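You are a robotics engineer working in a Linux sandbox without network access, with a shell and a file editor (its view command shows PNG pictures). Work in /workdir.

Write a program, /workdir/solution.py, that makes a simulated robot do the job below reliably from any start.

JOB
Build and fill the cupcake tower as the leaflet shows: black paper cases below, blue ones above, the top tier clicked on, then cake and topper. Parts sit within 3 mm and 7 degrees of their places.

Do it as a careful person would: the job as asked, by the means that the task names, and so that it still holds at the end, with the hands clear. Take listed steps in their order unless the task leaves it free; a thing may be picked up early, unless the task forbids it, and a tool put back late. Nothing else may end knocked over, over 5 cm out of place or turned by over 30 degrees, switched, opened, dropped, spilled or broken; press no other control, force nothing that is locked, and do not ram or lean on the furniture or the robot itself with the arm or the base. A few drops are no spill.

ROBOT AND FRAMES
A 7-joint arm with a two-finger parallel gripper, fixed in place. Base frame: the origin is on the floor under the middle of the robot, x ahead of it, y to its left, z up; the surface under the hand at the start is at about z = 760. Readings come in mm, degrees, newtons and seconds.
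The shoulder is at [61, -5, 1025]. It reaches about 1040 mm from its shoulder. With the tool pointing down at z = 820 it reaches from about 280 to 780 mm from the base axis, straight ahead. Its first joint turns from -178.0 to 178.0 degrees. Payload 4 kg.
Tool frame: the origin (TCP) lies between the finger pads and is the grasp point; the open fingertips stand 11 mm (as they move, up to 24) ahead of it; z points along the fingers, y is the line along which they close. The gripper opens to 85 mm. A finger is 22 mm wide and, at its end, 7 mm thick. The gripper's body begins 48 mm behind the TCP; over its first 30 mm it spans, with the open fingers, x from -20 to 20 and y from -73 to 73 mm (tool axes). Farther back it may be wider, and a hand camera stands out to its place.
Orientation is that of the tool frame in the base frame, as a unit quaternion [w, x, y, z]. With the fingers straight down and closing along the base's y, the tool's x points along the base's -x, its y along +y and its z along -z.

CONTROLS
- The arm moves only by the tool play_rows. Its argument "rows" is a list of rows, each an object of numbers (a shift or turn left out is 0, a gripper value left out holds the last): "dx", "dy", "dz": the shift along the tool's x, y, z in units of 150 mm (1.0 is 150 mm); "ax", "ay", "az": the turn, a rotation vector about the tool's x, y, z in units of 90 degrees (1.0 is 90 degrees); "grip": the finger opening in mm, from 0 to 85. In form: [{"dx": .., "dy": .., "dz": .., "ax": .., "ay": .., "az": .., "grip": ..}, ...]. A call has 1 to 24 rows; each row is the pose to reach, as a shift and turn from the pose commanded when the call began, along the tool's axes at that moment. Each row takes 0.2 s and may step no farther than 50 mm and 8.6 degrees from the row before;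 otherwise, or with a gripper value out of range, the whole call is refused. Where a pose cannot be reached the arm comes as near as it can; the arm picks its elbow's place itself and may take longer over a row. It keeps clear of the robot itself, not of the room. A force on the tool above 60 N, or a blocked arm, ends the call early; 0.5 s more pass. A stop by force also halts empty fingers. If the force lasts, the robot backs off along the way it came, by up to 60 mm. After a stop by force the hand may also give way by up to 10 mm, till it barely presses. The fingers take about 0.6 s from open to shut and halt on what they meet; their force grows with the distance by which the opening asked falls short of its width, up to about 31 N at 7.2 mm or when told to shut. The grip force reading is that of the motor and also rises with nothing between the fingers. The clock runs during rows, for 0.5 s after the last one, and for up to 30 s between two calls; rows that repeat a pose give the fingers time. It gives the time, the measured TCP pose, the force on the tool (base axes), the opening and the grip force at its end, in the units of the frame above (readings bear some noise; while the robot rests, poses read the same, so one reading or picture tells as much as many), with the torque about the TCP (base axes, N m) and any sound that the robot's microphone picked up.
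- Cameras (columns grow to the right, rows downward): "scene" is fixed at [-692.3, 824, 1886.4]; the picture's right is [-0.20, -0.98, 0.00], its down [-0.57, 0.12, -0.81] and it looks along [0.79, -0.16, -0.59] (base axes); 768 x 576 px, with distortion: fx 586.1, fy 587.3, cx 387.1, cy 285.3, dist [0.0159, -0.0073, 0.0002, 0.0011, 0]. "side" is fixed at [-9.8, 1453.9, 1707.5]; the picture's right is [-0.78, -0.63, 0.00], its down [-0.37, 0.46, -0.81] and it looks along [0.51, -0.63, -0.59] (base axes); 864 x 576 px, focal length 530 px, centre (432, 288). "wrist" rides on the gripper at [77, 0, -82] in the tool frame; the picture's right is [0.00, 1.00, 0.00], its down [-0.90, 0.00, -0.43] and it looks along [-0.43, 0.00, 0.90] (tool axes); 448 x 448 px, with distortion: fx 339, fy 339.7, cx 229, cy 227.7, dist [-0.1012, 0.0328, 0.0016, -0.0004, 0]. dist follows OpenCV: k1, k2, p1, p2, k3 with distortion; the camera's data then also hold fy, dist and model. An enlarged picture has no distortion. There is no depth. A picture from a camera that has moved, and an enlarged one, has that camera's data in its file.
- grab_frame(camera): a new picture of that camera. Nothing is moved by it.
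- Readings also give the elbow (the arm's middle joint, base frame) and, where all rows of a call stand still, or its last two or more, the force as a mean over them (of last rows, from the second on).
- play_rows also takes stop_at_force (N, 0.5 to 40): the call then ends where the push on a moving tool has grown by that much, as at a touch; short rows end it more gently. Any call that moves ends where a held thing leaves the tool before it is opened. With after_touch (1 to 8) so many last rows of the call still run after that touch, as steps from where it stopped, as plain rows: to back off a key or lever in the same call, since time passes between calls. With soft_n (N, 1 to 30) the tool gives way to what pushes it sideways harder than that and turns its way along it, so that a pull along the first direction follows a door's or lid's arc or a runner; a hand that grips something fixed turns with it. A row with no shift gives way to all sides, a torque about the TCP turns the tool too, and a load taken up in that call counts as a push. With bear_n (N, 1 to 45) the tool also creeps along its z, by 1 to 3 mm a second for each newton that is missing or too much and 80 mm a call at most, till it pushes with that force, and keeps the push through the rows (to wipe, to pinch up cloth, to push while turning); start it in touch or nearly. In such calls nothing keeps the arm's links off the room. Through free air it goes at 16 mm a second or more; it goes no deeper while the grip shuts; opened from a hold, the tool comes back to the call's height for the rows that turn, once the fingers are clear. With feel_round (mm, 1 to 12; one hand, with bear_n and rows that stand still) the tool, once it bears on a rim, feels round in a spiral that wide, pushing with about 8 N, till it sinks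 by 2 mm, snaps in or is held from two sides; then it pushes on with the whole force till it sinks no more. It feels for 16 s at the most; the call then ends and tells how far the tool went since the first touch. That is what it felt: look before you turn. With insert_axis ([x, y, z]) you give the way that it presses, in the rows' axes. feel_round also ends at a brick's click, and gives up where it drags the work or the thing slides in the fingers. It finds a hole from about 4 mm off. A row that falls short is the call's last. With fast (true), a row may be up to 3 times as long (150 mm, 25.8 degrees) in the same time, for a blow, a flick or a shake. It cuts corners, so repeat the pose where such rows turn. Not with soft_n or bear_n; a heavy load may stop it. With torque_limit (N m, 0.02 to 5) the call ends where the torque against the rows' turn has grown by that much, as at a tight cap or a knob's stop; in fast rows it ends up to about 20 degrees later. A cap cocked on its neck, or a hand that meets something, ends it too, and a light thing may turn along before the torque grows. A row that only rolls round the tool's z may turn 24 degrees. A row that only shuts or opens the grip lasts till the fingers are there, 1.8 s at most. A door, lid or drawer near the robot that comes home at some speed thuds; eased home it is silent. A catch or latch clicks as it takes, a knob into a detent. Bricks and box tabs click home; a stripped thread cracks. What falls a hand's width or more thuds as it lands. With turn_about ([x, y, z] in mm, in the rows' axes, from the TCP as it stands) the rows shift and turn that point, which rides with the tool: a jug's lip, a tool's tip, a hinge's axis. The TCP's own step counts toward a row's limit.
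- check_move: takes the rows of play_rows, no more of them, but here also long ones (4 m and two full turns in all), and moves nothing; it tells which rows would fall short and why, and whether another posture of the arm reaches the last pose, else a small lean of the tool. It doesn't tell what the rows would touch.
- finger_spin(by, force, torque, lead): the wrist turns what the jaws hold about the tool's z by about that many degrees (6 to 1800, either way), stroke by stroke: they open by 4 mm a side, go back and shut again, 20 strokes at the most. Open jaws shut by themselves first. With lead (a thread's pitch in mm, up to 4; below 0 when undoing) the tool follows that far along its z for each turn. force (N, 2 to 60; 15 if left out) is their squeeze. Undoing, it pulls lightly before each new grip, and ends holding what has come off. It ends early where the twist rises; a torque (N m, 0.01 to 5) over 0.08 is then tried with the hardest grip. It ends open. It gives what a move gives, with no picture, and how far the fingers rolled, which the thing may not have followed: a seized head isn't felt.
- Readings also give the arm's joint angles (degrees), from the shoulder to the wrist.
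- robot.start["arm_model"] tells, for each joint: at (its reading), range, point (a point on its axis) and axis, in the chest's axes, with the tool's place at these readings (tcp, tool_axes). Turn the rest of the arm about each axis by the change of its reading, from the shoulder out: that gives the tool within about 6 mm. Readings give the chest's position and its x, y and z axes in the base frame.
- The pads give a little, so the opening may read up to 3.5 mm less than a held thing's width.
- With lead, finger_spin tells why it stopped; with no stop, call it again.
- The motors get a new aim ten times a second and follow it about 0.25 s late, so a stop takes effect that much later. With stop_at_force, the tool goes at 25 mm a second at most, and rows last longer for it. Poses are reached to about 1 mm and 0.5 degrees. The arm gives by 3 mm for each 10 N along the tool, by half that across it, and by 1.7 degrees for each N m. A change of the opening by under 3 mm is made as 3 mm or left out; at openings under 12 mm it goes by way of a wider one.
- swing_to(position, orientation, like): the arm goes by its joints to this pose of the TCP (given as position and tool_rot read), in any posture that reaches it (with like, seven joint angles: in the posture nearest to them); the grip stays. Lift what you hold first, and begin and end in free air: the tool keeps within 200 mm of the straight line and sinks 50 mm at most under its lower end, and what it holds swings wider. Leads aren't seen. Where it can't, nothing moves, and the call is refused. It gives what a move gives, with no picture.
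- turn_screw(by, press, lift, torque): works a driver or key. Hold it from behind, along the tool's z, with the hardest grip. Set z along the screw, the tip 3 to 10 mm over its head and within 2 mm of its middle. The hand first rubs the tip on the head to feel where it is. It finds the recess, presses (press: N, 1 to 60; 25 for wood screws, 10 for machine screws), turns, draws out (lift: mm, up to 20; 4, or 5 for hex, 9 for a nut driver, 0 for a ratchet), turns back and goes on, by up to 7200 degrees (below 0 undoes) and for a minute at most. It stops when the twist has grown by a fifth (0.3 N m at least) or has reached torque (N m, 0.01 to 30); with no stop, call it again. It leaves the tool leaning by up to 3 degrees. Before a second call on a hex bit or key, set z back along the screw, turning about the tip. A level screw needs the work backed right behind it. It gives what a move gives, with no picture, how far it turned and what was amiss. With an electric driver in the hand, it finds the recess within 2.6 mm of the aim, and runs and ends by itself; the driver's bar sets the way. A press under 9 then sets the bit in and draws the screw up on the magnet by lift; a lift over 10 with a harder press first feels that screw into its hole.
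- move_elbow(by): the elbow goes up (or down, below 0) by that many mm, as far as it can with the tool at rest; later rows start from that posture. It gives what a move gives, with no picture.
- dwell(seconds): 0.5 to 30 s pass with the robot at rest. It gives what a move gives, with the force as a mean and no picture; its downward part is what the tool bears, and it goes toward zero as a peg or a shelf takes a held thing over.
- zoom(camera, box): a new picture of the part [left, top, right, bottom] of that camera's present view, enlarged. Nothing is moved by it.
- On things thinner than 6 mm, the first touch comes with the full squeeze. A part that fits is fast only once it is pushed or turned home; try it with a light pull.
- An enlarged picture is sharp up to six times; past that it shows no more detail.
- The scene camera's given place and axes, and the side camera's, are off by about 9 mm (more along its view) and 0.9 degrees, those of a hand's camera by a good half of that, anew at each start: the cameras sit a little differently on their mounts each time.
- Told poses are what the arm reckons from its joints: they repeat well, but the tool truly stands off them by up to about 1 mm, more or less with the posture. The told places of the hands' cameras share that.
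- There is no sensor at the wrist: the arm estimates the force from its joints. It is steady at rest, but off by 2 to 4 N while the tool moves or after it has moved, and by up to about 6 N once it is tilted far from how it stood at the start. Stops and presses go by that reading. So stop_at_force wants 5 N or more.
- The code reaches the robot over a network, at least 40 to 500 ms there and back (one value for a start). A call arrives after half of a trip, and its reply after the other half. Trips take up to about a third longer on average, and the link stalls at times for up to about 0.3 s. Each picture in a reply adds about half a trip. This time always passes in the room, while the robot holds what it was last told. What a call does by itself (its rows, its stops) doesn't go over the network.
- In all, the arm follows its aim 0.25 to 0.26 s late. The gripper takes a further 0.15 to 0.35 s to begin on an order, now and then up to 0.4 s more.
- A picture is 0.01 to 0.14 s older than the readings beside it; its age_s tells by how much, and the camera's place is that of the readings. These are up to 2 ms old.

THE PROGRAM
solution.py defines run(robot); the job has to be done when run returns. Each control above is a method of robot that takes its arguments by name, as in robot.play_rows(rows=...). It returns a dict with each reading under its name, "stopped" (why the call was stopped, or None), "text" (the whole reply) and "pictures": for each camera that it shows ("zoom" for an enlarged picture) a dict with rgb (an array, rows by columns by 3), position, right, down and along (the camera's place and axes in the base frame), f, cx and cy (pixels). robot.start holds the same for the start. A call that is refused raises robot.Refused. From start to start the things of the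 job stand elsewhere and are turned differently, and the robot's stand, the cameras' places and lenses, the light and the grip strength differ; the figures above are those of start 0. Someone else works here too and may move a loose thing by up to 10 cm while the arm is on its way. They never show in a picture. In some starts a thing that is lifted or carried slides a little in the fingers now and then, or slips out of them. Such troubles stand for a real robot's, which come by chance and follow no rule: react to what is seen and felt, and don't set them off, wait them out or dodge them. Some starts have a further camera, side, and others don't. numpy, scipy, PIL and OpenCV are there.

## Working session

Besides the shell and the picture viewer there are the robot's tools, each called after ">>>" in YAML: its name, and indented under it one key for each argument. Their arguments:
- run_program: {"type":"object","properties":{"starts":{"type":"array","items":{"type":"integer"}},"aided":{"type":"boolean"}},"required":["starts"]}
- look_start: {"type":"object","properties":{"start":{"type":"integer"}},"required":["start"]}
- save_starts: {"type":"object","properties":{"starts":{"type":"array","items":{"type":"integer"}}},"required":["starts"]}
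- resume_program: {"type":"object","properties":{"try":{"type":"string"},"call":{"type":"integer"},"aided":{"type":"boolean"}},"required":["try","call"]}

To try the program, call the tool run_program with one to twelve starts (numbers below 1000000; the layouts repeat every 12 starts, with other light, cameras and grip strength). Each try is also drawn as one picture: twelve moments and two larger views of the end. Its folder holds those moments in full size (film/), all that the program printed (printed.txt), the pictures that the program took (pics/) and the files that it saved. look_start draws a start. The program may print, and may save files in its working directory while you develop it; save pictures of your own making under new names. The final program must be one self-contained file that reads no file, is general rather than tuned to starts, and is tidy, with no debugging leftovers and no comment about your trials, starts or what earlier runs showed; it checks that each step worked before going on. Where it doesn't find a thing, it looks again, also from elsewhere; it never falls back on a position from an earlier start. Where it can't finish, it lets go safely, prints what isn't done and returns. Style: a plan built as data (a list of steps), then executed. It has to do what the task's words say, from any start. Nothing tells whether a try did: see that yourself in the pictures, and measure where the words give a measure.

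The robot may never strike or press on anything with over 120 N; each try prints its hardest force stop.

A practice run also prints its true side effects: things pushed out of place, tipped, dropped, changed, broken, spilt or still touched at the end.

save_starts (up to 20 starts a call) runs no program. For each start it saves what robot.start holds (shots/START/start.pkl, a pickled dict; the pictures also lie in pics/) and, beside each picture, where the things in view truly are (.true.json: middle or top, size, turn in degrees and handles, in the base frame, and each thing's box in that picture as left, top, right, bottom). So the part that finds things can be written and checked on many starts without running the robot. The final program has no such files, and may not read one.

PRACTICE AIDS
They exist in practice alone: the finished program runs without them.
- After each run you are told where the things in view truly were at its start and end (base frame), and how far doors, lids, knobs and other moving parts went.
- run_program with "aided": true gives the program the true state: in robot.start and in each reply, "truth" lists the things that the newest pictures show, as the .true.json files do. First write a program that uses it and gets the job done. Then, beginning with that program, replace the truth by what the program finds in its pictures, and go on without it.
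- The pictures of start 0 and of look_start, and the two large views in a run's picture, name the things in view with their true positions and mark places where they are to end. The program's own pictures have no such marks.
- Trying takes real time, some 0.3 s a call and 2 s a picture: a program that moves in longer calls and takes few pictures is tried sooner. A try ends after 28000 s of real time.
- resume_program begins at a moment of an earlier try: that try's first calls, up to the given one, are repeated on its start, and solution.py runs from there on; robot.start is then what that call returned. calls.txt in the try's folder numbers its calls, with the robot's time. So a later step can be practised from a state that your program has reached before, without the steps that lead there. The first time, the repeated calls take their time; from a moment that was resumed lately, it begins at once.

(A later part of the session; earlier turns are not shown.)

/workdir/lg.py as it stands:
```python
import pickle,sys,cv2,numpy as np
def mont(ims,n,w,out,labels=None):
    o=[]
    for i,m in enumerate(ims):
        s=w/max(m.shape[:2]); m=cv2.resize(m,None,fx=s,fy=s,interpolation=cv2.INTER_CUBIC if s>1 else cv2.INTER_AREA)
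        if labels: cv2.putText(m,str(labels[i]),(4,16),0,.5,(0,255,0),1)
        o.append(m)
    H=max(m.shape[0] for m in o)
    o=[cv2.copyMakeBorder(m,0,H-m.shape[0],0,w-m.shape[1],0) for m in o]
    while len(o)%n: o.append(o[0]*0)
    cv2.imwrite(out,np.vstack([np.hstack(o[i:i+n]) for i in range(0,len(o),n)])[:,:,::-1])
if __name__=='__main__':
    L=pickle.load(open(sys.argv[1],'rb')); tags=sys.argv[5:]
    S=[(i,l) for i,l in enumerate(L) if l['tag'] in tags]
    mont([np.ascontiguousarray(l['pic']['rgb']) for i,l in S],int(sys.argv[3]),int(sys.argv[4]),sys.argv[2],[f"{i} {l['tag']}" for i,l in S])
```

```bash
cd /workdir && cat src/g_arm.py src/h_eyes.py
```

```text
# ---------------------------------------------------------------- the hand, and room for it

DOWN = pose(turn=Y * 180)
LENS = np.array([[0, -.903, -.43, 77], [1, 0, 0, 0], [0, -.43, .903, -82], [0, 0, 0, 1]])
WIDE = 85.0


def tip_reach(opening):
    """How far the fingertips stand ahead of the TCP."""
    return np.sqrt(57.15 ** 2 - (opening / 2 - 5.6) ** 2) - 33.0


def finger_corners(opening):
    """Corner points of the two fingers in the tool frame."""
    tip = tip_reach(opening)
    return [np.array([(x * half, side * (opening / 2 + y), tip + z) for x in (-1, 1)
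                      for half, y, z in ((12, -1, 1), (12, 8.5, 1), (13, 17, -38), (13, -1, -42))]) for side in (-1, 1)]


def hand_balls(opening):
    """Balls (x, y, z, radius) that fill the fingers, the gripper, its camera and the wrist."""
    tip, half = tip_reach(opening), opening / 2
    finger = [(x, half + 4, tip - back, 4.3) for x in (-7.5, 0, 7.5) for back in (3.5, 11)]
    finger += [(x, half + 6, tip - back, 6.5) for x in (-5.5, 5.5) for back in (20, 31)]
    finger += [(0, half + 12, tip - 48, 16), (0, half + 13, tip - 68, 19), (0, half + 8, -80, 20), (0, 18, -72, 22),
               (62, 28, -140, 26)]
    body = [(0, 0, -108, 42), (86, 0, -98, 23), (60, 0, -118, 18), (-44, 0, -108, 29)]
    body += [(0, 0, -z, 48) for z in (150, 195, 240, 280, 315)]
    return np.array(body + [(x, side * y, z, r) for x, y, z, r in finger for side in (-1, 1)])


BOARD = 9.0                                         # thickness of the boards
LEAFLET_WIDTH, LEAFLET_HEIGHT, LEAFLET_LEAN = 420.0, 297.0, 28.0
BACKDROP = [(300, -40, 100), (0, 120, 260), (0, 300, 700)]      # decorations: from this far aside and back, this high
CRUISE = 90.0                                       # no loose part stands this high
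GRID = 5.0
STRIP = np.stack(np.meshgrid(np.arange(-680, 680, GRID), np.arange(-380, 0, GRID), 0, indexing="ij"), -1)[:, :, 0]


@dataclass
class Room:
    """What is known to stand about. The table's frame lies at the leaflet's foot: x to the right, y away."""
    level: float = 760.0
    table: np.ndarray = None
    cloth: np.ndarray = None        # over the strip before the leaflet: how far the bare cloth reaches all round
    things: list = field(default_factory=list)

    def clearance(self, poses, balls, ignore=()):
        """The least distance between the balls and anything else, for each pose of the tool."""
        poses = np.asarray(poses)
        p = np.einsum("nij,bj->nbi", poses[:, :3, :3], balls[:, :3]) + poses[:, None, :3, 3]
        gap = p[..., 2] - self.level
        if self.table is not None:
            x, y, z = np.moveaxis(apply(inv(self.table), p), -1, 0)
            lean = np.radians(LEAFLET_LEAN)
            gap = np.minimum(gap, outside(z * np.sin(lean) - y * np.cos(lean), np.abs(x) - LEAFLET_WIDTH / 2,
                                          z - LEAFLET_HEIGHT * np.cos(lean)))
            for aside, back, height in BACKDROP:
                gap = np.minimum(gap, outside(aside - np.abs(x), back - y, z - height))
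            if self.cloth is not None:
                cells = (np.stack([x, y]) - STRIP[0, 0, :2, None, None]) / GRID
                gap = np.minimum(gap, outside(map_coordinates(self.cloth, cells, order=1), z - BOARD))
        for thing in self.things:
            if thing not in ignore:
                gap = np.minimum(gap, thing.distance(p))
        return (gap - balls[:, 3]).min(axis=1)


def lean_and_yaw(T):
    """Splits a tool orientation into a yaw of the upright tool, and a lean about a level axis."""
    upright = aligned(T, -Z)
    return turn_of(T @ inv(upright)), bearing(-upright[:3, 0])


def tool(at, yaw, lean=(0, 0, 0)):
    """The tool pointing down with its camera looking toward the yaw, then leant."""
    return placed(pose(turn=lean) @ spin(yaw) @ DOWN, at)


def between(A, B, whole_turns=0, step=20.0):
    """Poses from A (left out) to B; turning and shifting go together."""
    (lean_a, yaw_a), (lean_b, yaw_b) = lean_and_yaw(A), lean_and_yaw(B)
    turn, shift = wrap(yaw_b - yaw_a) + 360 * whole_turns, B[:3, 3] - A[:3, 3]
    count = int(np.ceil(max(norm(shift) / step, (1.2 * abs(turn) + norm(lean_b - lean_a)) / 7.5, 1e-6)))
    return [tool(A[:3, 3] + shift * s, yaw_a + turn * s, lean_a + (lean_b - lean_a) * s)
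            for s in np.arange(1, count + 1) / count]


class Trouble(Exception):
    """A step has gone wrong; the scene has to be looked at again."""


class Arm:
    """Moves the tool, and knows what it can reach."""

    def __init__(self, robot, room):
        self.robot, self.room, self.load = robot, room, None
        model = robot.start["arm_model"]
        joints = np.array(model["point"])
        self.shoulder = np.array(robot.start["chest position"]) + [*joints[0, :2], joints[1, 2]]
        self.upper, self.fore = norm(joints[3] - joints[1]), norm(joints[5] - joints[3])
        self.hand = norm(np.array(model["tcp"]) - joints[5])
        self.read(robot.start)

    def read(self, reply, command=None):
        """Takes in a reply. Each move lands a little beside the commanded pose, so that one is tracked as well."""
        w, x, y, z = reply["tool_rot"]
        self.reply, self.opening = reply, min(reply["opening"], WIDE)
        self.pose = self.command = pose(reply["position"], Rotation.from_quat([x, y, z, w]).as_rotvec(degrees=True))
        if command is not None:
            miss = inv(command) @ self.pose
            if norm(miss[:3, 3]) < 1.7 and norm(turn_of(miss)) < .8:
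                self.command = command @ pose(.3 * miss[:3, 3], .3 * turn_of(miss))

    def posture(self, poses):
        """With the elbow up: the wrist's distance from the shoulder, and the last three joints' angles."""
        poses = np.asarray(poses)
        wrist = poses[:, :3, 3] - self.hand * poses[:, :3, 2] - self.shoulder
        span = norm(wrist)
        corner = np.arccos(np.clip((self.fore ** 2 + span ** 2 - self.upper ** 2) / (2 * self.fore * span), -1, 1))
        forearm = Rotation.from_euler("ZY", np.c_[np.arctan2(wrist[:, 1], wrist[:, 0]), np.arccos(wrist[:, 2] / span) + corner])
        R = forearm.inv().as_matrix() @ poses[:, :3, :3]
        return (span, -np.degrees(np.arctan2(R[:, 1, 2], R[:, 0, 2])), np.degrees(np.arccos(np.clip(R[:, 2, 2], -1, 1))),
                -np.degrees(np.arctan2(-R[:, 2, 1], R[:, 2, 0])))

    def ease(self, poses, angles=None):
        """How far each pose is from the arm's limits (mm or degrees); below 0 it is out of reach."""
        span, twist, bend, roll = angles or self.posture(poses)
        return np.min([self.upper + self.fore - 3 - span, (span - 275) / 3, 150 - np.abs(twist), bend - 18, 114 - bend,
                       162 - np.abs(roll)], axis=0)

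    def can_follow(self, poses):
        span, twist, bend, roll = self.posture([self.pose, *poses])
        roll = np.unwrap(roll, period=360)
        roll -= 360 * np.round((roll[0] - self.reply["joint angles"][6]) / 360)
        ease = self.ease(None, (span, np.unwrap(twist, period=360), bend, roll))
        return ease.min() >= min(ease[0] - 3, -1.5)

    def carried(self):
        """The held part, if any, where it is now."""
        return [Thing(self.load.kind, self.pose @ self.load.pose)] if self.load else []

    def balls(self, opening=None):
        balls = hand_balls(self.opening if opening is None else opening)
        return balls if self.load is None else np.vstack([balls, np.pad(self.load.hull(), ((0, 0), (0, 1)))])

    def within_reach(self, T):
        """T, drawn in toward the shoulder as far as that is needed."""
        wrist = T[:3, 3] - self.hand * T[:3, 2] - self.shoulder
        most = np.sqrt(max((self.upper + self.fore - 12) ** 2 - wrist[2] ** 2, 1))
        return placed(T, T[:3, 3] - unit(wrist * [1, 1, 0]) * max(norm(wrist[:2]) - most, 0))

    def route(self, goal):
        """The lowest clear way to the goal that passes over all loose things, as legs of poses; None if there is none."""
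        start, balls = self.command, self.balls()
        margin = min(14, *(self.room.clearance([start, goal], balls) - 1))
        safe = [T[2, 3] + max(self.room.level + CRUISE - np.min(apply(T, balls[:, :3])[:, 2] - balls[:, 3]), 0)
                for T in (start, goal)]
        direct = norm(start[:2, 3] - goal[:2, 3]) < 30 or safe == [start[2, 3], goal[2, 3]]
        for height in [None] * int(direct) + list(max(safe) + np.arange(0, 330, 25)):
            over = [] if height is None else [self.within_reach(raised(T, height - T[2, 3])) for T in (start, goal)]
            for upright, turns in itertools.product((False, True)[:1 + len(over) // 2], (0, 1, -1)):
                stops = [start, *over[:1], *(self.within_reach(aligned(T, -Z)) for T in over if upright), *over[1:], goal]
                legs = [between(A, B, turns * (i == len(stops) // 2 - 1), 20 if self.load else 32)
                        for i, (A, B) in enumerate(zip(stops, stops[1:]))]
                poses = [T for leg in legs for T in leg]
                if self.can_follow(poses) and self.room.clearance(poses, balls).min() >= margin:
                    return [leg for leg, A, B in zip(legs, stops, stops[1:]) if len(leg) > 1 or np.abs(A - B).max() > .01]
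        return None

    def play(self, poses, grip=None, **options):
        """Plays the poses; gives why that was stopped, or None."""
        for part in (poses[i:i + 22] for i in range(0, len(poses), 22)):
            steps = inv(self.command) @ np.array(part)
            rows = [dict(zip(("dx", "dy", "dz", "ax", "ay", "az"), np.r_[step[:3, 3] / 150, turn_of(step) / 90].tolist()),
                         **({} if grip is None else {"grip": float(grip)})) for step in steps]
            reply = self.robot.play_rows(rows=rows, **options)
            free = not reply["stopped"] and "bear_n" not in options
            self.read(reply, part[-1] if free else None)
            if reply["stopped"] or free and norm(self.pose[:3, 3] - part[-1][:3, 3]) > 12:
                return reply["stopped"] or "it fell short"
        return None

    def slide(self, goal, step=12.0, **options):
        """A straight move."""
        return self.play(between(self.command, goal, step=step), **options)

    def feel(self, goal, force):
        """A straight move that ends at a touch. The force reading wavers, so it takes two stops in one place."""
        for _ in range(4):
            start = self.pose
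            if not self.slide(goal, stop_at_force=force) or norm(self.pose[:3, 3] - goal[:3, 3]) < 2.5:
                return True
            if norm(self.pose[:3, 3] - start[:3, 3]) < 1.5:
                break
        return False

    def travel(self, goal):
        legs = self.route(goal)
        if legs is None:
            raise Trouble("there is no clear way for the arm")
        for leg in legs:
            if abs(self.reply["joint angles"][2]) > 35 and len(leg) > 5:
                self.read(self.robot.move_elbow(by=200))
            stopped = self.play(leg)
            if stopped:
                raise Trouble("the arm was stopped on its way: " + stopped)

    def grip(self, opening):
        self.play([self.command] * 4, min(opening, WIDE))


# ---------------------------------------------------------------- looking

def around(centre, radius, step=GRID):
    """Places on a level grid within the radius."""
    steps = np.arange(-radius, radius + 1, step)
    offsets = np.stack(np.meshgrid(steps, steps, 0), -1).reshape(-1, 3)
    return centre + offsets[norm(offsets) <= radius]


class Eyes:
    """Takes pictures, and keeps the room's things where the pictures show them."""

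    def __init__(self, robot, arm, room):
        self.robot, self.arm, self.room = robot, arm, room
        self.mount, self.white = np.eye(4), None
        self.wrist = robot.start["pictures"]["wrist"]

    def picture(self, camera, box):
        return self.robot.zoom(camera=camera, box=[int(edge) for edge in box])["pictures"]["zoom"]

    def view(self, thing=None, margin=12.0):
        """What the hand's camera sees, enlarged round the thing."""
        size = np.array(self.wrist["rgb"].shape[1::-1])
        box, blur = (0, 0, *size), 4.0
        if thing is not None:
            p = apply(inv(self.arm.pose @ LENS @ self.mount), thing.middle)
            half = int(np.clip(self.wrist["f"] * (thing.kind.size + margin) / p[2], 40, size.min() / 2))
            centre = np.clip([self.wrist["cx"], self.wrist["cy"]] + self.wrist["f"] * p[:2] / p[2], half, size - half)
            box, blur = (*(centre - half), *(centre + half)), 2.3 * size[0] / (thing.kind.size + margin)
        fingers = [apply(self.arm.pose, corners) for corners in finger_corners(self.arm.opening)]
        return View(self.picture("wrist", box), self.mount, fingers, self.white, blur)

    def aim(self, target, turn, slant, distance):
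        """Brings the camera to look at the target, so far off the vertical, and turned from looking away from the robot."""
        yaw = bearing(target - self.arm.shoulder) + turn
        upright = tool((0, 0, 0), yaw, heading(yaw - 90) * (slant - angle_between(LENS[:3, 2], Z)))
        camera = upright @ LENS
        for farther in (0, 60, 120):
            goal = self.arm.within_reach(placed(upright, target - (distance + farther) * camera[:3, 2] - camera[:3, 3]))
            if self.room.clearance([goal], self.arm.balls())[0] > 20 and self.arm.route(goal) is not None:
                self.arm.travel(goal)
                return True
        return False

    def views_from(self, stations, thing=None):
        return [self.view(thing) for station in stations if self.aim(*station)]

    def places_to_try(self):
        """Where the fixed cameras show something like the bottom tier; then all round."""
        level = Z * self.room.level
        places = around(level + self.arm.shoulder * [1, 1, 0], 900, 10)
        places = places[(norm(places - level) > 250) & (places[:, 0] > -200)]
        for camera, picture in self.robot.start["pictures"].items():
            if camera != "wrist":
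                views = [View(self.picture(camera, (0, 0, *picture["rgb"].shape[1::-1])))]
                yield from (T[:3, 3] for T in guesses(views, BOTTOM, places, True, 2))
        yield from (level + 600 * heading(angle) for angle in (45, 15, -15, -45, 75, -75))

    def find_table(self):
        """Finds the bottom tier and the leaflet; the tier also tells how the camera sits on the hand."""
        for place in self.places_to_try():
            for _ in range(2):
                first = self.views_from([(place + Z * 28, -70, 25, 420)])
                for T in guesses(first, BOTTOM, around(place, 220, 8), True, 1):
                    self.white, place = first[0].white, T[:3, 3]
                    if refine(first, BOTTOM, T, [], (15, 15, 15, 1, 1, 8), (14, 8, 4, 2))[1] > .4:
                        tier = self.calibrate(T)
                        if tier is not None:
                            return tier
        raise Trouble("the bottom tier is not to be seen")

    def calibrate(self, T):
        target = T[:3, 3] + Z * 28
        views = self.views_from([(target, -90, 40, 340), (target, -140, 5, 330), (target, 180, 0, 330),
                                 (target, 140, 15, 330), (target, 90, 35, 340)])
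        T, met, mount = fit(views, BOTTOM.lathes, T, T, [15, 15, 10, 0, 0, 8], (18, 10, 5, 2.5, 1.2), mount=self.mount)
        table, clear = leaflet_foot(views, T[:3, 3])
        if len(views) < 3 or met < .6 or clear < .4:
            return None
        self.mount, self.room.level, self.room.table = mount, T[2, 3], table
        turns = (0, 60, -60)
        return Thing(BOTTOM, T @ spin(turns[peg_scores(views, T @ pose(Z * 36), turns).argmax()]), seated=True)

    def survey(self, kinds):
        """Looks over the table for loose parts of these kinds, from more sides while some are missing."""
        room, views = self.room, []
        room.things = [thing for thing in room.things if thing.seated]
        tiers = [thing for thing in room.things if thing.kind in (BOTTOM, MIDDLE)]
        places = np.vstack([apply(room.table, STRIP.reshape(-1, 3) + Z * z) for z in (0, BOARD)] +
                           [around(apply(tier.pose, Z * (top - 2)), radius) for tier in tiers
                            for radius, _, top in tier.kind.solids[:1]])
        targets = [apply(room.table, [x, -170, 20]) for x in (-440, -160, 160, 440)]
        for turn, slant in ((50, 33), (105, 20)):
            views += self.views_from([(target, turn, slant, 400) for target in targets] +
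                                     [(target, -turn, slant, 400) for target in targets[::-1]])
            for view, tier in itertools.product(views, tiers):
                view.likeness[view.covered(tier.hull()), BACKGROUND] = 255
            found = find(views, kinds, places, room.things)
            if len(found) == len(kinds):
                break
        room.things += found
        self.map_cloth(views)

    def map_cloth(self, views):
        points = apply(self.room.table, STRIP + Z * BOARD / 2)
        for view in views:
            for thing in self.room.things:
                view.open[view.covered(thing.hull(3))] = 0
        unseen = ~np.any([view.shows(view.project(points)) for view in views], axis=0)
        nearest = tuple(distance_transform_edt(unseen, return_distances=False, return_indices=True))
        self.room.cloth = GRID * (distance_transform_edt(np.pad(share(views, points, CLOTH)[nearest] > .5, 1))[1:-1, 1:-1] - .5)

    def measure(self, thing, views, slack, reaches=(6, 3, 1.5, 1)):
        """Fits a thing anew; tells whether it was there. A seated one is partly hidden, so only its edges count."""
        others = [other for other in self.room.things + self.arm.carried() if other is not thing]
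        T, met = refine(views, thing.kind, thing.pose, others, slack, reaches)
        seen = met > .55 and (thing.seated or rate(views, thing.kind, T, np.zeros((1, 3)), False, 41)[0] > .45)
        DEBUG('measure', thing.kind.name, T, thing.pose, met, rate(views, thing.kind, T, np.zeros((1, 3)), False, 41)[0])
        if seen:
            thing.pose = T
        return seen

    def inspect(self, thing, views=()):
        """Measures a thing from two sides, taking the views that are lacking; tells whether it was there."""
        others = [other for other in self.room.things if other is not thing]

        def worth(turn):
            toward = heading(bearing(thing.middle - self.arm.shoulder) + turn)
            sight = thing.middle + np.arange(30, 200, 10)[:, None] * unit(Z - toward)
            across = [abs(np.cross(toward, heading(bearing(thing.middle - view.eye)))[2]) for view in views]
            return min([20] + [other.distance(sight).min() for other in others]) + 12 * sum(across)

        views, turns = list(views), [-45, 45, -70, 70, -95, 95, -125, 125]
        while turns and len(views) < 2:
            turn = max(turns, key=worth)
            turns.remove(turn)
            views += self.views_from([(thing.middle, turn, 45 if abs(turn) < 100 else 30, 240 + thing.kind.size)], thing)
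        return (self.measure(thing, views, (3, 3, 3, 4, 4, 4), (5, 2.5, 1.2, 1)) or
                self.measure(thing, views, (6, 6, 8, 8, 8, 10), (13, 8, 4, 2, 1)))

    def measure_load(self, squash):
        """Sees how the held part, which may be squashed, sits in the fingers; gives the view, or None if it isn't there."""
        arm = self.arm
        held = arm.carried()[0]
        views = [self.view(held, 18)]
        frame = placed(arm.pose, apply(arm.pose, Z * 5))
        squashed = arm.pose @ np.diag([1, squash, 1, 1]) @ arm.load.pose
        others = [other for other in self.room.things if norm(other.middle - held.middle) < 220]
        (T, met, _), (far, far_met, _) = (fit(views, held.kind.lathes, squashed, frame, slack, reaches, others) for slack, reaches in
                                          (([.8, .4, 2.5, .7, 2.5, 1.5], (4, 2, 1, 1)), ([4, .5, 8, 1, 10, 4], (13, 8, 4, 2, 1))))
        DEBUG('load', held.kind.name, inv(arm.pose) @ T @ inv(squashed) @ held.pose, arm.load.pose, met, 0)
        DEBUG('   far', held.kind.name, inv(arm.pose) @ far @ inv(squashed) @ held.pose, arm.load.pose, far_met, 0)
        if max(met, far_met) < .5:
            return None
        arm.load.pose = inv(arm.pose) @ (far if far_met > met + .1 else T) @ inv(squashed) @ held.pose
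        return views
```

```bash
cd /workdir && cat src/i_build.py
```

```text
# ---------------------------------------------------------------- the plan

@dataclass
class Joint:
    depth: float        # how far the part sinks in
    turns: int          # in how many turns about its axis the part is right; 0: in any
    lean: float         # how far the hand may lean from the part's axis
    keyed: bool = False
    click: bool = False


WELL = Joint(WELL_DEPTH, 0, 35)
SQUARE = Joint(PEG_HEIGHT, 4, 20, keyed=True)
SNAP = Joint(9, 0, 20, click=True)
DOWEL = Joint(20, 0, 35)
HOLE = Joint(20, 2, 90)
TABLE = Joint(0, 0, 120)


@dataclass(eq=False)
class Step:
    """Puts a part of a kind on the part of an earlier step, at a seat in that part's frame."""
    kind: Kind
    on: "Step" = None
    seat: np.ndarray = None
    joint: Joint = None
    thing: Thing = None     # the part, once it is seen to sit right


def make_plan():
    """The leaflet's steps, in its order. The bottom tier stays where it stands."""
    bottom = Step(BOTTOM)
    red = Step(RED_PILLAR, bottom, Z * 36, SQUARE)
    lower = [Step(CHOCOLATE, bottom, well + Z * (28 - WELL_DEPTH), WELL) for well in BOTTOM_WELLS]
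    middle = Step(MIDDLE, red, Z * 62, SQUARE)
    blue = Step(BLUE_PILLAR, middle, Z * 24, SQUARE)
    upper = [Step(VANILLA, middle, well + Z * (10 - WELL_DEPTH), WELL) for well in MIDDLE_WELLS]
    top = Step(TOP, blue, Z * 62, SNAP)
    cake = Step(CAKE, top, Z * 20, DOWEL)
    topper = Step(TOPPER, cake, Z * 24, HOLE)
    return [bottom, red, *lower, middle, blue, *upper, top, cake, topper]


# ---------------------------------------------------------------- handling

HOVER = 75.0
PITCHES = (0, 10, 18, 26, 35, 45, 55, 65, 78, 90, 100, 110, 120)
BEST_MERIT = 22.0


def backed(T, distance):
    """The tool drawn back along its fingers."""
    return T @ pose(-Z * distance)


def grasps(thing, most_lean):
    """The ways to take a thing: (hold, how awkward, the tool's pose in the thing's frame)."""
    up = thing.pose[2, :3]
    for rank, hold in enumerate(thing.kind.holds):
        for side in hold.sides or bearing(up) * (tilt_of(thing.pose) > 4) + np.arange(0, 360, 15):
            for pitch in sorted({sign * p for p in PITCHES if p <= most_lean for sign in (1, -1)}):
                for dip in {hold.dip, min(hold.dip, 6) if pitch else hold.dip}:
                    grasp = pose(Z * hold.height, Z * side) @ pose(turn=Y * pitch) @ backed(DOWN, tip_reach(hold.width) - dip)
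                    if up @ grasp[:3, 2] < -.5:
                        yield hold, .35 * abs(pitch) + 3 * (dip < hold.dip) + 25 * rank, grasp


class Hand:
    """Takes parts, and puts them down."""

    def __init__(self, arm, eyes, room):
        self.arm, self.eyes, self.room = arm, eyes, room
        self.hold, self.origin = None, None

    def merit(self, poses, opening, ignore=()):
        """How well the open hand can come to each pose and go again; minus infinity where it can't."""
        poses, merit = np.asarray(poses), np.full(len(poses), -np.inf)
        ease = np.minimum(self.arm.ease(poses), self.arm.ease(backed(poses, HOVER)))
        able = ease > 0
        if able.any():
            gap = np.min([self.room.clearance(backed(poses[able], d), hand_balls(opening), ignore) for d in (0, 22, 45)], axis=0)
            merit[able] = np.where(gap > .8, BEST_MERIT * (.6 * np.minimum(gap / 9, 1) + .4 * np.minimum(ease[able] / 22, 1)), -np.inf)
        return merit

    def turning(self, poses):
        """What it costs to turn the hand to each pose."""
        return .01 * np.abs(wrap(np.array([lean_and_yaw(T)[1] for T in poses]) - lean_and_yaw(self.arm.pose)[1]))

    def choose_grasp(self, thing, seats, joint):
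        """The best way to take the thing that also lets it be put on one of the seats: (merit, hold, grasp)."""
        ways, rated = list(grasps(thing, joint.lean)), []
        for hold in thing.kind.holds:
            own = [way for way in ways if way[0] is hold]
            if own and seats:
                poses = thing.pose @ np.array([grasp for *_, grasp in own])
                merits = self.merit(poses, hold.width + 20, [thing] * (thing.kind is TOPPER)) - self.turning(poses)
                rated += [(merit - cost, hold, grasp) for merit, (_, cost, grasp) in zip(merits, own)]
        best = (-np.inf, None, None)
        for merit, hold, grasp in sorted(rated, key=lambda entry: -entry[0]):
            if merit + BEST_MERIT <= best[0] + 1:
                break
            total = merit + self.merit(np.array(seats) @ grasp, hold.width + 12, [thing]).max()
            if total > best[0]:
                best = (total, hold, grasp)
        return best

    def stands_flat(self, thing):
        """Whether the thing stands upright on the cloth or a board; if so, its pose is set to that."""
        height = thing.pose[2, 3] - self.room.level
        support = 0 if height < BOARD / 2 else BOARD
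        flat = tilt_of(thing.pose) < 6 and abs(height - support) < 3.5 and thing.kind is not TOPPER
        if flat:
            thing.pose = raised(aligned(thing.pose, Z), support - height)
        return flat

    def approach(self, thing, seats, joint):
        """Brings the open hand over the thing and measures it from there; gives the pose in which to take it."""
        arm, eyes, name = self.arm, self.eyes, thing.kind.name
        checked = not self.stands_flat(thing) and eyes.inspect(thing)
        for _ in range(4):
            _, self.hold, grasp = self.choose_grasp(thing, seats, joint)
            if grasp is None:
                raise Trouble(f"the {name} can't be reached")
            hover = backed(thing.pose @ grasp, HOVER)
            arm.travel(hover)
            arm.grip(self.hold.width + 20)
            TAG[0] = 'hover'
            views = [eyes.view(thing)]
            if eyes.measure(thing, views, (4, 4, .7, 1, 1, 5) if self.stands_flat(thing) else (2, 2, 1, 1.5, 1.5, 2)) or checked:
                goal = thing.pose @ grasp
                if norm(backed(goal, HOVER)[:3, 3] - hover[:3, 3]) < 9 and self.merit([goal], arm.opening, [thing])[0] > -np.inf:
                    return goal
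            else:
                checked = eyes.inspect(thing, views)
                if not checked:
                    break
        raise Trouble(f"the {name} is no longer where it was")

    def pick(self, thing, seats, joint):
        arm, name = self.arm, thing.kind.name
        goal = self.approach(thing, seats, joint)
        arm.slide(backed(goal, 55))
        if not arm.feel(goal, 7):
            arm.slide(backed(goal, HOVER))
            raise Trouble(f"the fingers met something on their way to the {name}")
        arm.grip(self.hold.squeeze)
        held = inv(arm.pose) @ thing.pose
        arm.load, self.origin = Thing(thing.kind, pose(-Y * apply(held, Z * self.hold.height)[1]) @ held), thing.pose
        self.room.things.remove(thing)
        stopped = self.holds() and arm.slide(raised(arm.command, 28), step=7)
        if stopped or not self.holds():
            raise Trouble(f"the {name} didn't come up with the fingers")

    def holds(self):
        if self.hold.squeeze:
            return self.arm.reply["grip_force"] > .6
        return abs(self.arm.opening - self.hold.width) < 6.5

    def look_at_load(self):
        """Sees how the held part sits in the fingers."""
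        arm, kind = self.arm, self.arm.load.kind
        TAG[0] = 'load'
        views = self.holds() and self.eyes.measure_load(min((arm.opening + 1) / self.hold.width, 1) if self.hold.squeeze else 1)
        if not views:
            raise Trouble(f"the {kind.name} has slipped")
        if kind is RED_PILLAR:
            yaws = np.arange(0, 90, 1.5)
            scores = peg_scores(views, arm.pose @ arm.load.pose @ pose(Z * 62.2), yaws)
            P('peg yaw', wrap(yaws[gaussian_filter1d(scores, 2, mode="wrap").argmax()], 90))
            arm.load.pose = arm.load.pose @ spin(wrap(yaws[gaussian_filter1d(scores, 2, mode="wrap").argmax()], 90))

    def carry(self, seats, joint):
        """Carries the held part over the best of the seats; gives that seat's number."""
        arm = self.arm
        goals = np.array(seats) @ inv(arm.load.pose)
        merit = self.merit(goals, self.hold.width + 12) - self.turning(goals)
        for i in np.argsort(-merit)[:8]:
            if merit[i] > -np.inf and arm.route(raised(goals[i], joint.depth + 25)) is not None:
                arm.travel(raised(goals[i], joint.depth + 25))
                return i
        raise Trouble(f"the {arm.load.kind.name} can't be brought to its place")

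    def hover(self, seats, joint):
        """Carries the held part over a seat, and again if it turns out to sit askew; gives that seat's number."""
        for _ in range(3):
            number, before = self.carry(seats, joint), self.arm.load.pose
            self.look_at_load()
            if norm(turn_of(inv(before) @ self.arm.load.pose)) < 6:
                break
        return number

    def short_of(self, seat):
        """How far the held part is above the seat."""
        return (self.arm.pose @ self.arm.load.pose)[2, 3] - seat[2, 3]

    def lower(self, seat, joint):
        goal = seat @ inv(self.arm.load.pose)
        if self.short_of(seat) > joint.depth + 5:
            self.arm.feel(raised(goal, joint.depth + 4), 8)
        self.arm.feel(raised(goal, -1), 6)
        P('short', self.short_of(seat))

    def press(self, poses, force):
        self.arm.play(poses, bear_n=force, insert_axis=(self.arm.command[:3, :3].T @ -Z).tolist())

    def turned_on(self, seat, angle):
        """The tool's pose, at its present height, with the held part turned so far from the seat."""
        goal = seat @ spin(angle) @ inv(self.arm.load.pose)
        return raised(goal, self.arm.command[2, 3] - goal[2, 3])

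    def twist_in(self, seat, joint):
        """Turns the held part on a square peg, under a light push, until it drops; gives how far it was turned."""
        way = max((1, -1), key=lambda way: self.arm.ease([self.turned_on(seat, way * a) for a in (35, 70, 105)]).min())
        for angle in way * np.arange(8, 105, 8):
            self.press([self.turned_on(seat, angle - way * rest) for rest in (6, 4, 2, 0, 0)], 5)
            P('twist', angle, self.short_of(seat))
            if self.short_of(seat) < joint.depth - 2:
                self.lower(seat @ spin(angle), joint)
                if self.short_of(seat) < 3:
                    break
        return angle

    def click_home(self):
        for force in (30, 42):
            self.press([self.arm.command] * 10, force)
            if "snap" in self.arm.reply["text"] or "click" in self.arm.reply["text"]:
                break

    def release(self, seat):
        """Lets go of the held part and draws back; gives it as a thing in the room."""
        arm = self.arm
        thing = Thing(arm.load.kind, seat)
        arm.grip(self.hold.width + 12)
        arm.load = None
        self.room.things.append(thing)
        arm.slide(backed(arm.command, HOVER))
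        return thing

    def parking(self, thing):
        """Places on the bare cloth where the thing could be left for a moment."""
        room, size = self.room, thing.kind.size
        spots = apply(room.table, STRIP[room.cloth > size + 6])
        free = np.min([other.distance(spots + Z * 15) for other in room.things if other is not thing], axis=0)
        worth = np.minimum(free - size, 45) - .1 * np.abs(norm(spots - self.arm.shoulder) - 580)
        spots, chosen = spots[free > size + 10][np.argsort(-worth[free > size + 10])], []
        while len(spots) and len(chosen) < 4:
            chosen.append(pose(spots[0]))
            spots = spots[norm(spots - spots[0]) > 70]
        return chosen

    def make_ready(self, thing, seats, joint):
        """Sets down a thing that can't go straight to its seat: upright, or else lying a handier way round."""
        spots = self.parking(thing)
        upright = [spot @ spin(yaw) for spot in spots for yaw in range(0, 360, 15) if thing.kind is not TOPPER]
        rests = upright
        if self.choose_grasp(thing, upright, TABLE)[2] is None:
            self.room.things.remove(thing)
            lying = [Thing(thing.kind, spot @ way @ spin(bearing(way[2]) - bearing(thing.pose[2])))
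                     for spot in spots[:2] for way in stances(thing.kind, False)[::2] if tilt_of(way) > 45]
            merits = [self.choose_grasp(other, upright[:24] or seats, TABLE if upright else joint)[0] for other in lying]
            rests = [other.pose for other, merit in zip(lying, merits) if merit > max(merits) - 8]
            self.room.things.append(thing)
        self.pick(thing, rests, TABLE)
        rest = rests[self.hover(rests, TABLE)]
        self.lower(rest, TABLE)
        self.release(rest)

    def let_go(self):
        """Empties the hand: a part that is still held is put back where it was taken from."""
        arm = self.arm
        if arm.load is None:
            return
        if self.holds():
            try:
                self.carry([self.origin], TABLE)
                self.lower(self.origin, TABLE)
            except Trouble:
                arm.feel(raised(arm.command, -self.short_of(pose(Z * self.room.level))), 6)
        self.room.things.remove(self.release(self.origin))


# ---------------------------------------------------------------- building

ATTEMPTS = 6
SHIFT_ALLOWED, TURN_ALLOWED = 3.0, 7.0
PLAY = 3.0      # how far a part can turn on a square peg, either way


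class Builder:
    """Carries out the steps of a plan."""

    def __init__(self, robot, plan):
        self.robot, self.plan, self.room = robot, plan, Room()
        self.arm = Arm(robot, self.room)
        self.eyes = Eyes(robot, self.arm, self.room)
        self.hand = Hand(self.arm, self.eyes, self.room)

    def survey(self):
        TAG[0] = 'survey'
        self.eyes.survey([step.kind for step in self.plan if step.thing is None])

    def take_stock(self):
        """Finds the bottom tier, and then the other parts."""
        self.room.things = []
        TAG[0] = 'cal'
        self.plan[0].thing = self.eyes.find_table()
        self.room.things = [self.plan[0].thing]
        self.survey()

    def seats(self, step):
        """The poses in which the step's part is right. The bottom tier sets the turn of all parts."""
        seat = placed(self.plan[0].thing.pose, apply(aligned(step.on.thing.pose, Z), step.seat))
        count = step.joint.turns or 24
        return [aligned(seat, Z) @ spin(360 * k / count) for k in range(count)]

    def gauge(self):
        """The highest part of the tower that shows well where the tower stands."""
        return [step.thing for step in self.plan if step.thing and step.kind in (BOTTOM, MIDDLE, TOP, CAKE)][-1]

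    def measure_tower(self, views, slack=2.0):
        gauge = self.gauge()
        before = gauge.pose[:3, 3]
        reaches = [reach for reach in (16, 8, 4, 2, 1, 1) if reach <= 2 * slack]
        seen = self.eyes.measure(gauge, views, (slack, slack, .5, .3, .3, slack), reaches)
        for thing in self.room.things:
            if thing.seated and thing is not gauge:
                thing.pose = pose(gauge.pose[:3, 3] - before) @ thing.pose
        return seen

    def fetch(self, step):
        """Takes up a part for the step, setting it down on the way if the hand needs another grip."""
        seats = self.seats(step)
        for _ in range(4):
            things = [thing for thing in self.room.things if thing.kind is step.kind and not thing.seated]
            things = [thing for thing in things if norm(thing.pose[:3, 3] - seats[0][:3, 3]) < 30] or things
            if not things:
                raise Trouble(f"no {step.kind.name} is to be seen")
            merits = [self.hand.choose_grasp(thing, seats, step.joint)[0] for thing in things]
            P('merits', np.round(merits, 1))
            if max(merits) > -np.inf:
                return self.hand.pick(things[np.argmax(merits)], seats, step.joint)
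            self.hand.make_ready(min(things, key=lambda thing: tilt_of(thing.pose)), seats, step.joint)
        raise Trouble(f"the {step.kind.name} can't be taken so that it would go on")

    def even_out(self, seat, angle):
        """After a twist, turns back the tier that was dragged along, and leaves the held part in the middle of its play."""
        gauge, way = self.gauge(), np.sign(angle)
        TAG[0] = 'base'
        self.measure_tower([self.eyes.view()], 4)
        dragged = max(way * wrap(bearing(gauge.pose[:3, 0]) - bearing(self.plan[0].thing.pose[:3, 0]), 90), 0)
        P('dragged', dragged)
        turns = [*np.linspace(0, -dragged, 5), -dragged, *np.linspace(-dragged, PLAY - dragged, 3)]
        self.arm.play([self.hand.turned_on(seat, angle + way * turn) for turn in turns])
        gauge.pose = gauge.pose @ spin(-way * dragged)

    def insert(self, step, wary):
        """Puts the held part into its joint; gives the seat."""
        hand, joint = self.hand, step.joint
        for _ in range(4):
            number = hand.hover(self.seats(step), joint)
            TAG[0] = 'base'
            if not self.measure_tower([self.eyes.view()]) and wary:
                raise Trouble("the tower isn't where it was")
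            seat = self.seats(step)[number]
            hand.lower(seat, joint)
            if joint.keyed and hand.short_of(seat) > 3:
                angle = hand.twist_in(seat, joint)
                if hand.short_of(seat) < 3:
                    self.even_out(seat, angle)
            if joint.click and hand.short_of(seat) < joint.depth - 1.5:
                hand.click_home()
            if hand.hold.squeeze and hand.holds():
                hand.look_at_load()
            if hand.short_of(seat) < 4:
                return seat
        raise Trouble(f"the {step.kind.name} doesn't go in")

    def put(self, step, wary):
        """Puts a part in the step's place; gives it, as it is then seen to sit."""
        self.fetch(step)
        thing = self.hand.release(self.insert(step, wary))
        TAG[0] = 'after'
        if not self.eyes.inspect(thing, [self.eyes.view(thing)]):
            self.room.things.remove(thing)
            raise Trouble(f"the {step.kind.name} didn't stay in its place")
        return thing

    def recover(self, step):
        """Empties the hand and looks at everything again; gives the step's part if that is on the tower."""
        self.hand.let_go()
        TAG[0] = 'recover'
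        views = self.eyes.views_from([(self.gauge().middle, turn, 35, 380) for turn in (60, -60)])
        if not self.measure_tower(views, 8) and self.gauge().kind is BOTTOM and self.plan[1].thing is None:
            return self.take_stock()
        self.room.things = [thing for thing in self.room.things if thing.seated or thing.distance(self.seats(step)[0][:3, 3]) > 10]
        thing = Thing(step.kind, self.seats(step)[0])
        if self.eyes.inspect(thing):
            self.room.things.append(thing)
            return thing
        return self.survey()

    def judge(self, step, thing, share):
        """Counts the step as done if the thing sits within a share of what is allowed."""
        seat = min(self.seats(step), key=lambda seat: norm(turn_of(inv(seat) @ thing.pose)))
        turn = norm(turn_of(inv(seat) @ thing.pose)) if len(thing.kind.yaws) > 1 else tilt_of(thing.pose)
        P('judge', (thing.pose[:3, 3] - seat[:3, 3]).round(1), 'turn %.1f' % turn)
        if norm(thing.pose[:3, 3] - seat[:3, 3]) < share * SHIFT_ALLOWED and turn < share * TURN_ALLOWED:
            thing.pose = placed(aligned(thing.pose, Z), seat[:3, 3])
            thing.seated, step.thing = True, thing

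    def carry_out(self, step):
        """Works on a step until its part is seen to sit right; gives why that failed, or None."""
        trouble = None
        for attempt in range(ATTEMPTS):
            try:
                if step.on is None:
                    return self.take_stock()
                thing = self.recover(step) if trouble else None
                self.judge(step, thing or self.put(step, attempt == 0), .8 if attempt < 2 else 1)
                trouble = None
                if step.thing:
                    return None
            except (Trouble, self.robot.Refused) as error:
                P('TROUBLE', error)
                trouble = str(error)
        return trouble or f"the {step.kind.name} doesn't sit right"


def run(robot):
    plan = make_plan()
    builder = Builder(robot, plan)
    for number, step in enumerate(plan):
        failure = builder.carry_out(step)
        if failure:
            builder.hand.let_go()
            print(f"Stopped, as {failure}. Not done: " + ", ".join(later.kind.name for later in plan[number:]))
            return
    print("The tower is built, and each part was seen to sit right.")
```

```bash
cd /workdir && cat off.py o18.py o4.py resume.py sl.sh; ls runs; ls runs/013_start24 | head
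```

```text
import glob,os
exec(''.join(open(f).read() for f in sorted(glob.glob('/workdir/src/*.py'))))
import pickle,sys,time
TAG=['']
def P(*a): pass
def DEBUG(*a): pass
from lg import mont
NAMES={'bottom tier':BOTTOM,'middle tier':MIDDLE,'mini chocolate cupcake':CHOCOLATE,'mini vanilla cupcake':VANILLA,'red banded pillar':RED_PILLAR,'blue banded pillar':BLUE_PILLAR,'little iced cake':CAKE,'life ring topper':TOPPER}
def tool_of(l):
    w,x,y,z=l['state']['tool_rot']; return pose(l['state']['position'],Rotation.from_quat([x,y,z,w]).as_rotvec(degrees=True))
def view_of(l,mount=np.eye(4)):
    return View(l['pic'],mount,[apply(tool_of(l),c) for c in finger_corners(l['state']['opening'])])
def truth_of(L):
    T={}
    for l in L:
        for t in l['truth'] or []: T[(t['name'],tuple(np.round(np.array(t['centre'])/20)))]=t
    return list(T.values())
def draw(view,things,m=None):
    m=view.rgb.copy() if m is None else m
    for t in things:
        for p in outline(view,t.kind.lathes,t.pose,spacing=2)[1]: m[int(p[1]+.5),int(p[0]+.5)]=(0,255,0)
    return m
def load(d,tags=('survey',)):
    d=glob.glob(f'/workdir/runs/008_start{d}')[0] if isinstance(d,int) else d
    L=pickle.load(open(d+'/log.pkl','rb')); S=pickle.load(open(d+'/state.pkl','rb'))
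    V=[view_of(l,S['mount']) for l in L if l['tag'] in tags]
    for v in V: v.white=S['white']
    return V,S,truth_of(L)
ALL=[MIDDLE,TOP,CAKE,RED_PILLAR,BLUE_PILLAR,TOPPER]+[CHOCOLATE]*6+[VANILLA]*4
KINDS={k.name:k for k in ALL+[BOTTOM]}
def report(found,TT):
    o=[]
    for f in found:
        m=f.middle; k=f.kind; t=min(TT,key=lambda t:norm(m[:2]-t['centre'][:2])); d=norm(m[:2]-t['centre'][:2])
        if k is TOP: o.append('top z%.1f t%d'%(f.pose[2,3],tilt_of(f.pose)))
        elif NAMES[t['name']] is not k or d>4 or abs(tilt_of(f.pose)-t['tilt'])>7 or t['tilt']>5: o.append('%s=%s d%d t%d/%d'%(k.name[-10:],t['name'][:8],d,tilt_of(f.pose),t['tilt']))
    return o,[k.name for k in Counter(ALL)-Counter(f.kind for f in found)]
def check(v,kind,T,others=(),k=2,half=None):
    """draws the expected edges: green met, red missed (with where the edge was found)"""
    m=cv2.resize(v.rgb,None,fx=k,fy=k,interpolation=cv2.INTER_CUBIC)
    pts,px,n,st,sc=outline(v,kind.lathes,T,others,1.5)
    if len(pts):
        off,s=find_edges(v,px,n,st,sc,1.5); ok=(s>16)&(np.abs(off/sc)<.45+.6/sc)
        for p,nn,o,ss,g in zip(px,n,off,s,ok):
            a=tuple(int(x) for x in (p+.5)*k); b=tuple(int(x) for x in (p+o*nn+.5)*k)
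            cv2.circle(m,a,2,(0,255,0) if g else (255,0,0) if ss>16 else (255,0,255),-1)
            if ss>16: cv2.line(m,a,b,(255,255,0),1)
    c=v.project(apply(T,Z*kind.height/2))*k; h=int(v.f*(half or kind.size)/norm(T[:3,3]-v.eye)*k*1.1)
    return np.ascontiguousarray(m[max(int(c[1])-h,0):int(c[1])+h,max(int(c[0])-h,0):int(c[0])+h])
def opened(d):
    d=glob.glob(f'/workdir/runs/{d}*')[0]
    L=pickle.load(open(d+'/log.pkl','rb')); S=pickle.load(open(d+'/state.pkl','rb'))
    def V(i):
        v=view_of(L[i],S['mount']); v.white=S['white']; return v
    return L,S,V
from off import *
L,S,V=opened('013')
tier=Thing(BOTTOM,S['things'][0][1]); print(tier.pose[:3,3],bearing(tier.pose[:3,0]))
T=pose([351.2,449.8,tier.pose[2,3]+23])
ims=[check(V(i),CHOCOLATE,T,[tier]) for i in (49,50,51,52,53)]
T2=pose([480.3,421.3,tier.pose[2,3]+23])
ims+=[check(V(i),CHOCOLATE,T2,[tier]) for i in (25,26)]
mont(ims,4,400,'v/a.png')
from off import *
for st in map(int,sys.argv[1:]):
    V,S,TT=load(st); t0=time.time(); V=V[:8]
    pl=np.vstack([apply(S['table'],STRIP.reshape(-1,3)+Z*h) for h in (0,9)]); B=Thing(BOTTOM,S['things'][0][1])
    found=find(V,ALL,pl,[B])
    print(st,'%.0fs'%(time.time()-t0),*report(found,TT),flush=True)
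    e=Eyes.__new__(Eyes); e.room=Room(760,S['table'],None,[B]+found); e.map_cloth(V); S['cloth']=e.room.cloth; S['things']=[(t.kind.name,t.pose) for t in [B]+found]
    pickle.dump(S,open(f'runs/008_start{st}/found.pkl','wb'))
# python3 resume.py RUN STEP [extra python line]: builds a solution.py that goes on from that step; prints the call number
import sys,glob,pickle,base64,zlib,subprocess
d=glob.glob(f'/workdir/runs/{sys.argv[1]}*')[0]; i=int(sys.argv[2]); S=pickle.load(open(d+'/snaps.pkl','rb'))[i]
open('/tmp/res.py','w').write('RESUME=%r\n'%base64.b64encode(zlib.compress(pickle.dumps((i,S))))+'\n'.join(sys.argv[3:])+'\n')
subprocess.run(['python3','/workdir/build.py','/workdir/dev.py','/workdir/exp7.py','/tmp/res.py']); print(d,'call',S['n'])
#!/bin/bash
# short log: sl.sh RUN [from-step]
f=$(ls -d /workdir/runs/$1*)/log.txt
sed -n "/=== step ${2:-1} /,\$p" $f | grep -v '^  #' | grep -v '^merits' | sed -E 's/^measure /m /; s/ rate 0.00//; s/ +/ /g' | cut -c1-150
002_start0
003_start0
004_start0
005_start11
005_start8
006_start12
006_start13
006_start14
006_start15
006_start16
006_start17
006_start18
006_start19
006_start20
006_start21
006_start22
006_start23
007_start0
008_start24
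008_start25
008_start26
008_start27
008_start28
008_start29
008_start30
008_start31
008_start32
008_start33
008_start34
008_start35
009_start24
010_start24
011_start24
012_start24
013_start24
014_start24
015_start24
016_start24
017_start24
018_start12
019_start12
020_start12
021_start0
021_start24
calls.txt
film
film.png
log.pkl
log.txt
pics
printed.txt
snaps.pkl
solution.py
state.pkl
```

```bash
cd /workdir && ls runs/002_start0/pics runs/003_start0/pics runs/004_start0/pics v | head -80; cat lg.py; sed -n 1,60p shots/0/pics/*scene*.true.json | head -c 2500
```

```text
runs/002_start0/pics:
000_scene.json
000_scene.png
000_side.json
000_side.png
000_wrist.json
000_wrist.png
001_zoom.json
001_zoom.png
002_zoom.json
002_zoom.png
003_zoom.json
003_zoom.png
004_zoom.json
004_zoom.png
005_zoom.json
005_zoom.png
006_zoom.json
006_zoom.png
007_zoom.json
007_zoom.png
008_zoom.json
008_zoom.png

runs/003_start0/pics:
000_scene.json
000_scene.png
000_side.json
000_side.png
000_wrist.json
000_wrist.png
003_wrist.json
003_wrist.png
004_zoom.json
004_zoom.png
005_zoom.json
005_zoom.png
006_zoom.json
006_zoom.png
007_zoom.json
007_zoom.png
008_zoom.json
008_zoom.png
012_wrist.json
012_wrist.png
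015_wrist.json
015_wrist.png
016_zoom.json
016_zoom.png
017_zoom.json
017_zoom.png
018_zoom.json
018_zoom.png
019_zoom.json
019_zoom.png
020_zoom.json
020_zoom.png

runs/004_start0/pics:
000_scene.json
000_scene.png
000_side.json
000_side.png
000_wrist.json
000_wrist.png
001_zoom.json
001_zoom.png
002_zoom.json
002_zoom.png
005_zoom.json
005_zoom.png
008_zoom.json
008_zoom.png
009_zoom.json
009_zoom.png
010_zoom.json
010_zoom.png
012_zoom.json
012_zoom.png
013_zoom.json
import pickle,sys,cv2,numpy as np
def mont(ims,n,w,out,labels=None):
    o=[]
    for i,m in enumerate(ims):
        s=w/max(m.shape[:2]); m=cv2.resize(m,None,fx=s,fy=s,interpolation=cv2.INTER_CUBIC if s>1 else cv2.INTER_AREA)
        if labels: cv2.putText(m,str(labels[i]),(4,16),0,.5,(0,255,0),1)
        o.append(m)
    H=max(m.shape[0] for m in o)
    o=[cv2.copyMakeBorder(m,0,H-m.shape[0],0,w-m.shape[1],0) for m in o]
    while len(o)%n: o.append(o[0]*0)
    cv2.imwrite(out,np.vstack([np.hstack(o[i:i+n]) for i in range(0,len(o),n)])[:,:,::-1])
if __name__=='__main__':
    L=pickle.load(open(sys.argv[1],'rb')); tags=sys.argv[5:]
    S=[(i,l) for i,l in enumerate(L) if l['tag'] in tags]
    mont([np.ascontiguousarray(l['pic']['rgb']) for i,l in S],int(sys.argv[3]),int(sys.argv[4]),sys.argv[2],[f"{i} {l['tag']}" for i,l in S])
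{"time_s": 0.0, "things": [{"name": "bottom tier", "centre": [424.0, 473.0, 784.0], "size": [208.0, 208.0, 48.0], "yaw": -43.0, "tilt": 0, "foot_top_z": [760.0, 808.0], "box": [383, 330, 460, 386]}, {"name": "mini chocolate cupcake", "centre": [163.0, 811.0, 793.0], "size": [45.0, 45.0, 48.0], "yaw": -79.0, "tilt": 0, "foot_top_z": [769.0, 817.0], "box": [295, 438, 315, 464]}, {"name": "mini chocolate cupcake", "centre": [272.0, 705.0, 793.0], "size": [45.0, 45.0, 48.0], "yaw": -42.0, "tilt": 0, "foot_top_z": [769.0, 817.0], "box": [335, 397, 354, 420]}, {"name": "mini chocolate cupcake", "centre": [119.0, 661.0, 793.0], "size": [45.0, 45.0, 48.0], "yaw": -17.0, "tilt": 0, "foot_top_z": [769.0, 817.0], "box": [364, 444, 384, 470]}, {"name": "mini chocolate cupcake", "centre": [297.0, 603.0, 793.0], "size": [45.0, 45.0, 48.0], "yaw": 36.0, "tilt": 0, "foot_top_z": [769.0, 817.0], "box": [374, 383, 393, 406]}, {"name": "mini chocolate cupcake", "centre": [26.0, 704.0, 793.0], "size": [45.0, 45.0, 48.0], "yaw": 47.0, "tilt": 0, "foot_top_z": [769.0, 817.0], "box": [352, 483, 373, 510]}, {"name": "mini chocolate cupcake", "centre": [166.0, 596.0, 793.0], "size": [45.0, 45.0, 48.0], "yaw": -34.0, "tilt": 0, "foot_top_z": [769.0, 817.0], "box": [388, 424, 407, 448]}, {"name": "mini vanilla cupcake", "centre": [217.0, 758.0, 793.0], "size": [45.0, 45.0, 48.0], "yaw": -67.0, "tilt": 0, "foot_top_z": [769.0, 817.0], "box": [316, 416, 335, 441]}, {"name": "mini vanilla cupcake", "centre": [110.0, 756.0, 793.0], "size": [45.0, 45.0, 48.0], "yaw": -30.0, "tilt": 0, "foot_top_z": [769.0, 817.0], "box": [322, 455, 343, 479]}, {"name": "mini vanilla cupcake", "centre": [219.0, 650.0, 793.0], "size": [45.0, 45.0, 48.0], "yaw": -63.0, "tilt": 0, "foot_top_z": [769.0, 817.0], "box": [361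, 409, 380, 434]}, {"name": "mini vanilla cupcake", "centre": [196.0, 523.0, 793.0], "size": [45.0, 45.0, 48.0], "yaw": 65.0, "tilt": 0, "foot_top_z": [769.0, 817.0], "box": [415, 410, 434, 433]}, {"name": "red banded pillar", "centre": [537.0, 206.0, 806.0], "size": [32.0, 32.0, 74.0], "yaw": 37.0, "tilt": 0, "foot_top_z": [769.0, 843.0], "box": [493, 301, 507, 326]}, {"name": "blue banded pillar", "centre": [409.0, 278.0, 795.0], "size": [32.0, 32.0, 71.0], "yaw": 32.0, "tilt": 0, "foot_top_z": [760.0, 831.0], "box": [484, 336, 498, 361]}, {"name": "middle tier", "centre": [605.0, 307.0, 787.0], "size": [156.0, 156.0, 36.0], "yaw": -46.0, "tilt": 0, "foot_top_z": [769.0, 805.0], "box": [43
```

```bash
cd /workdir && python3 -c "
from lg import *
import glob
fs=sorted(glob.glob('runs/003_start0/pics/*zoom.png'))
mont([cv2.imread(f)[:,:,::-1].copy() for f in fs],5,330,'v/a.png',[f[-12:] for f in fs])"
```

```text
(no output)
```

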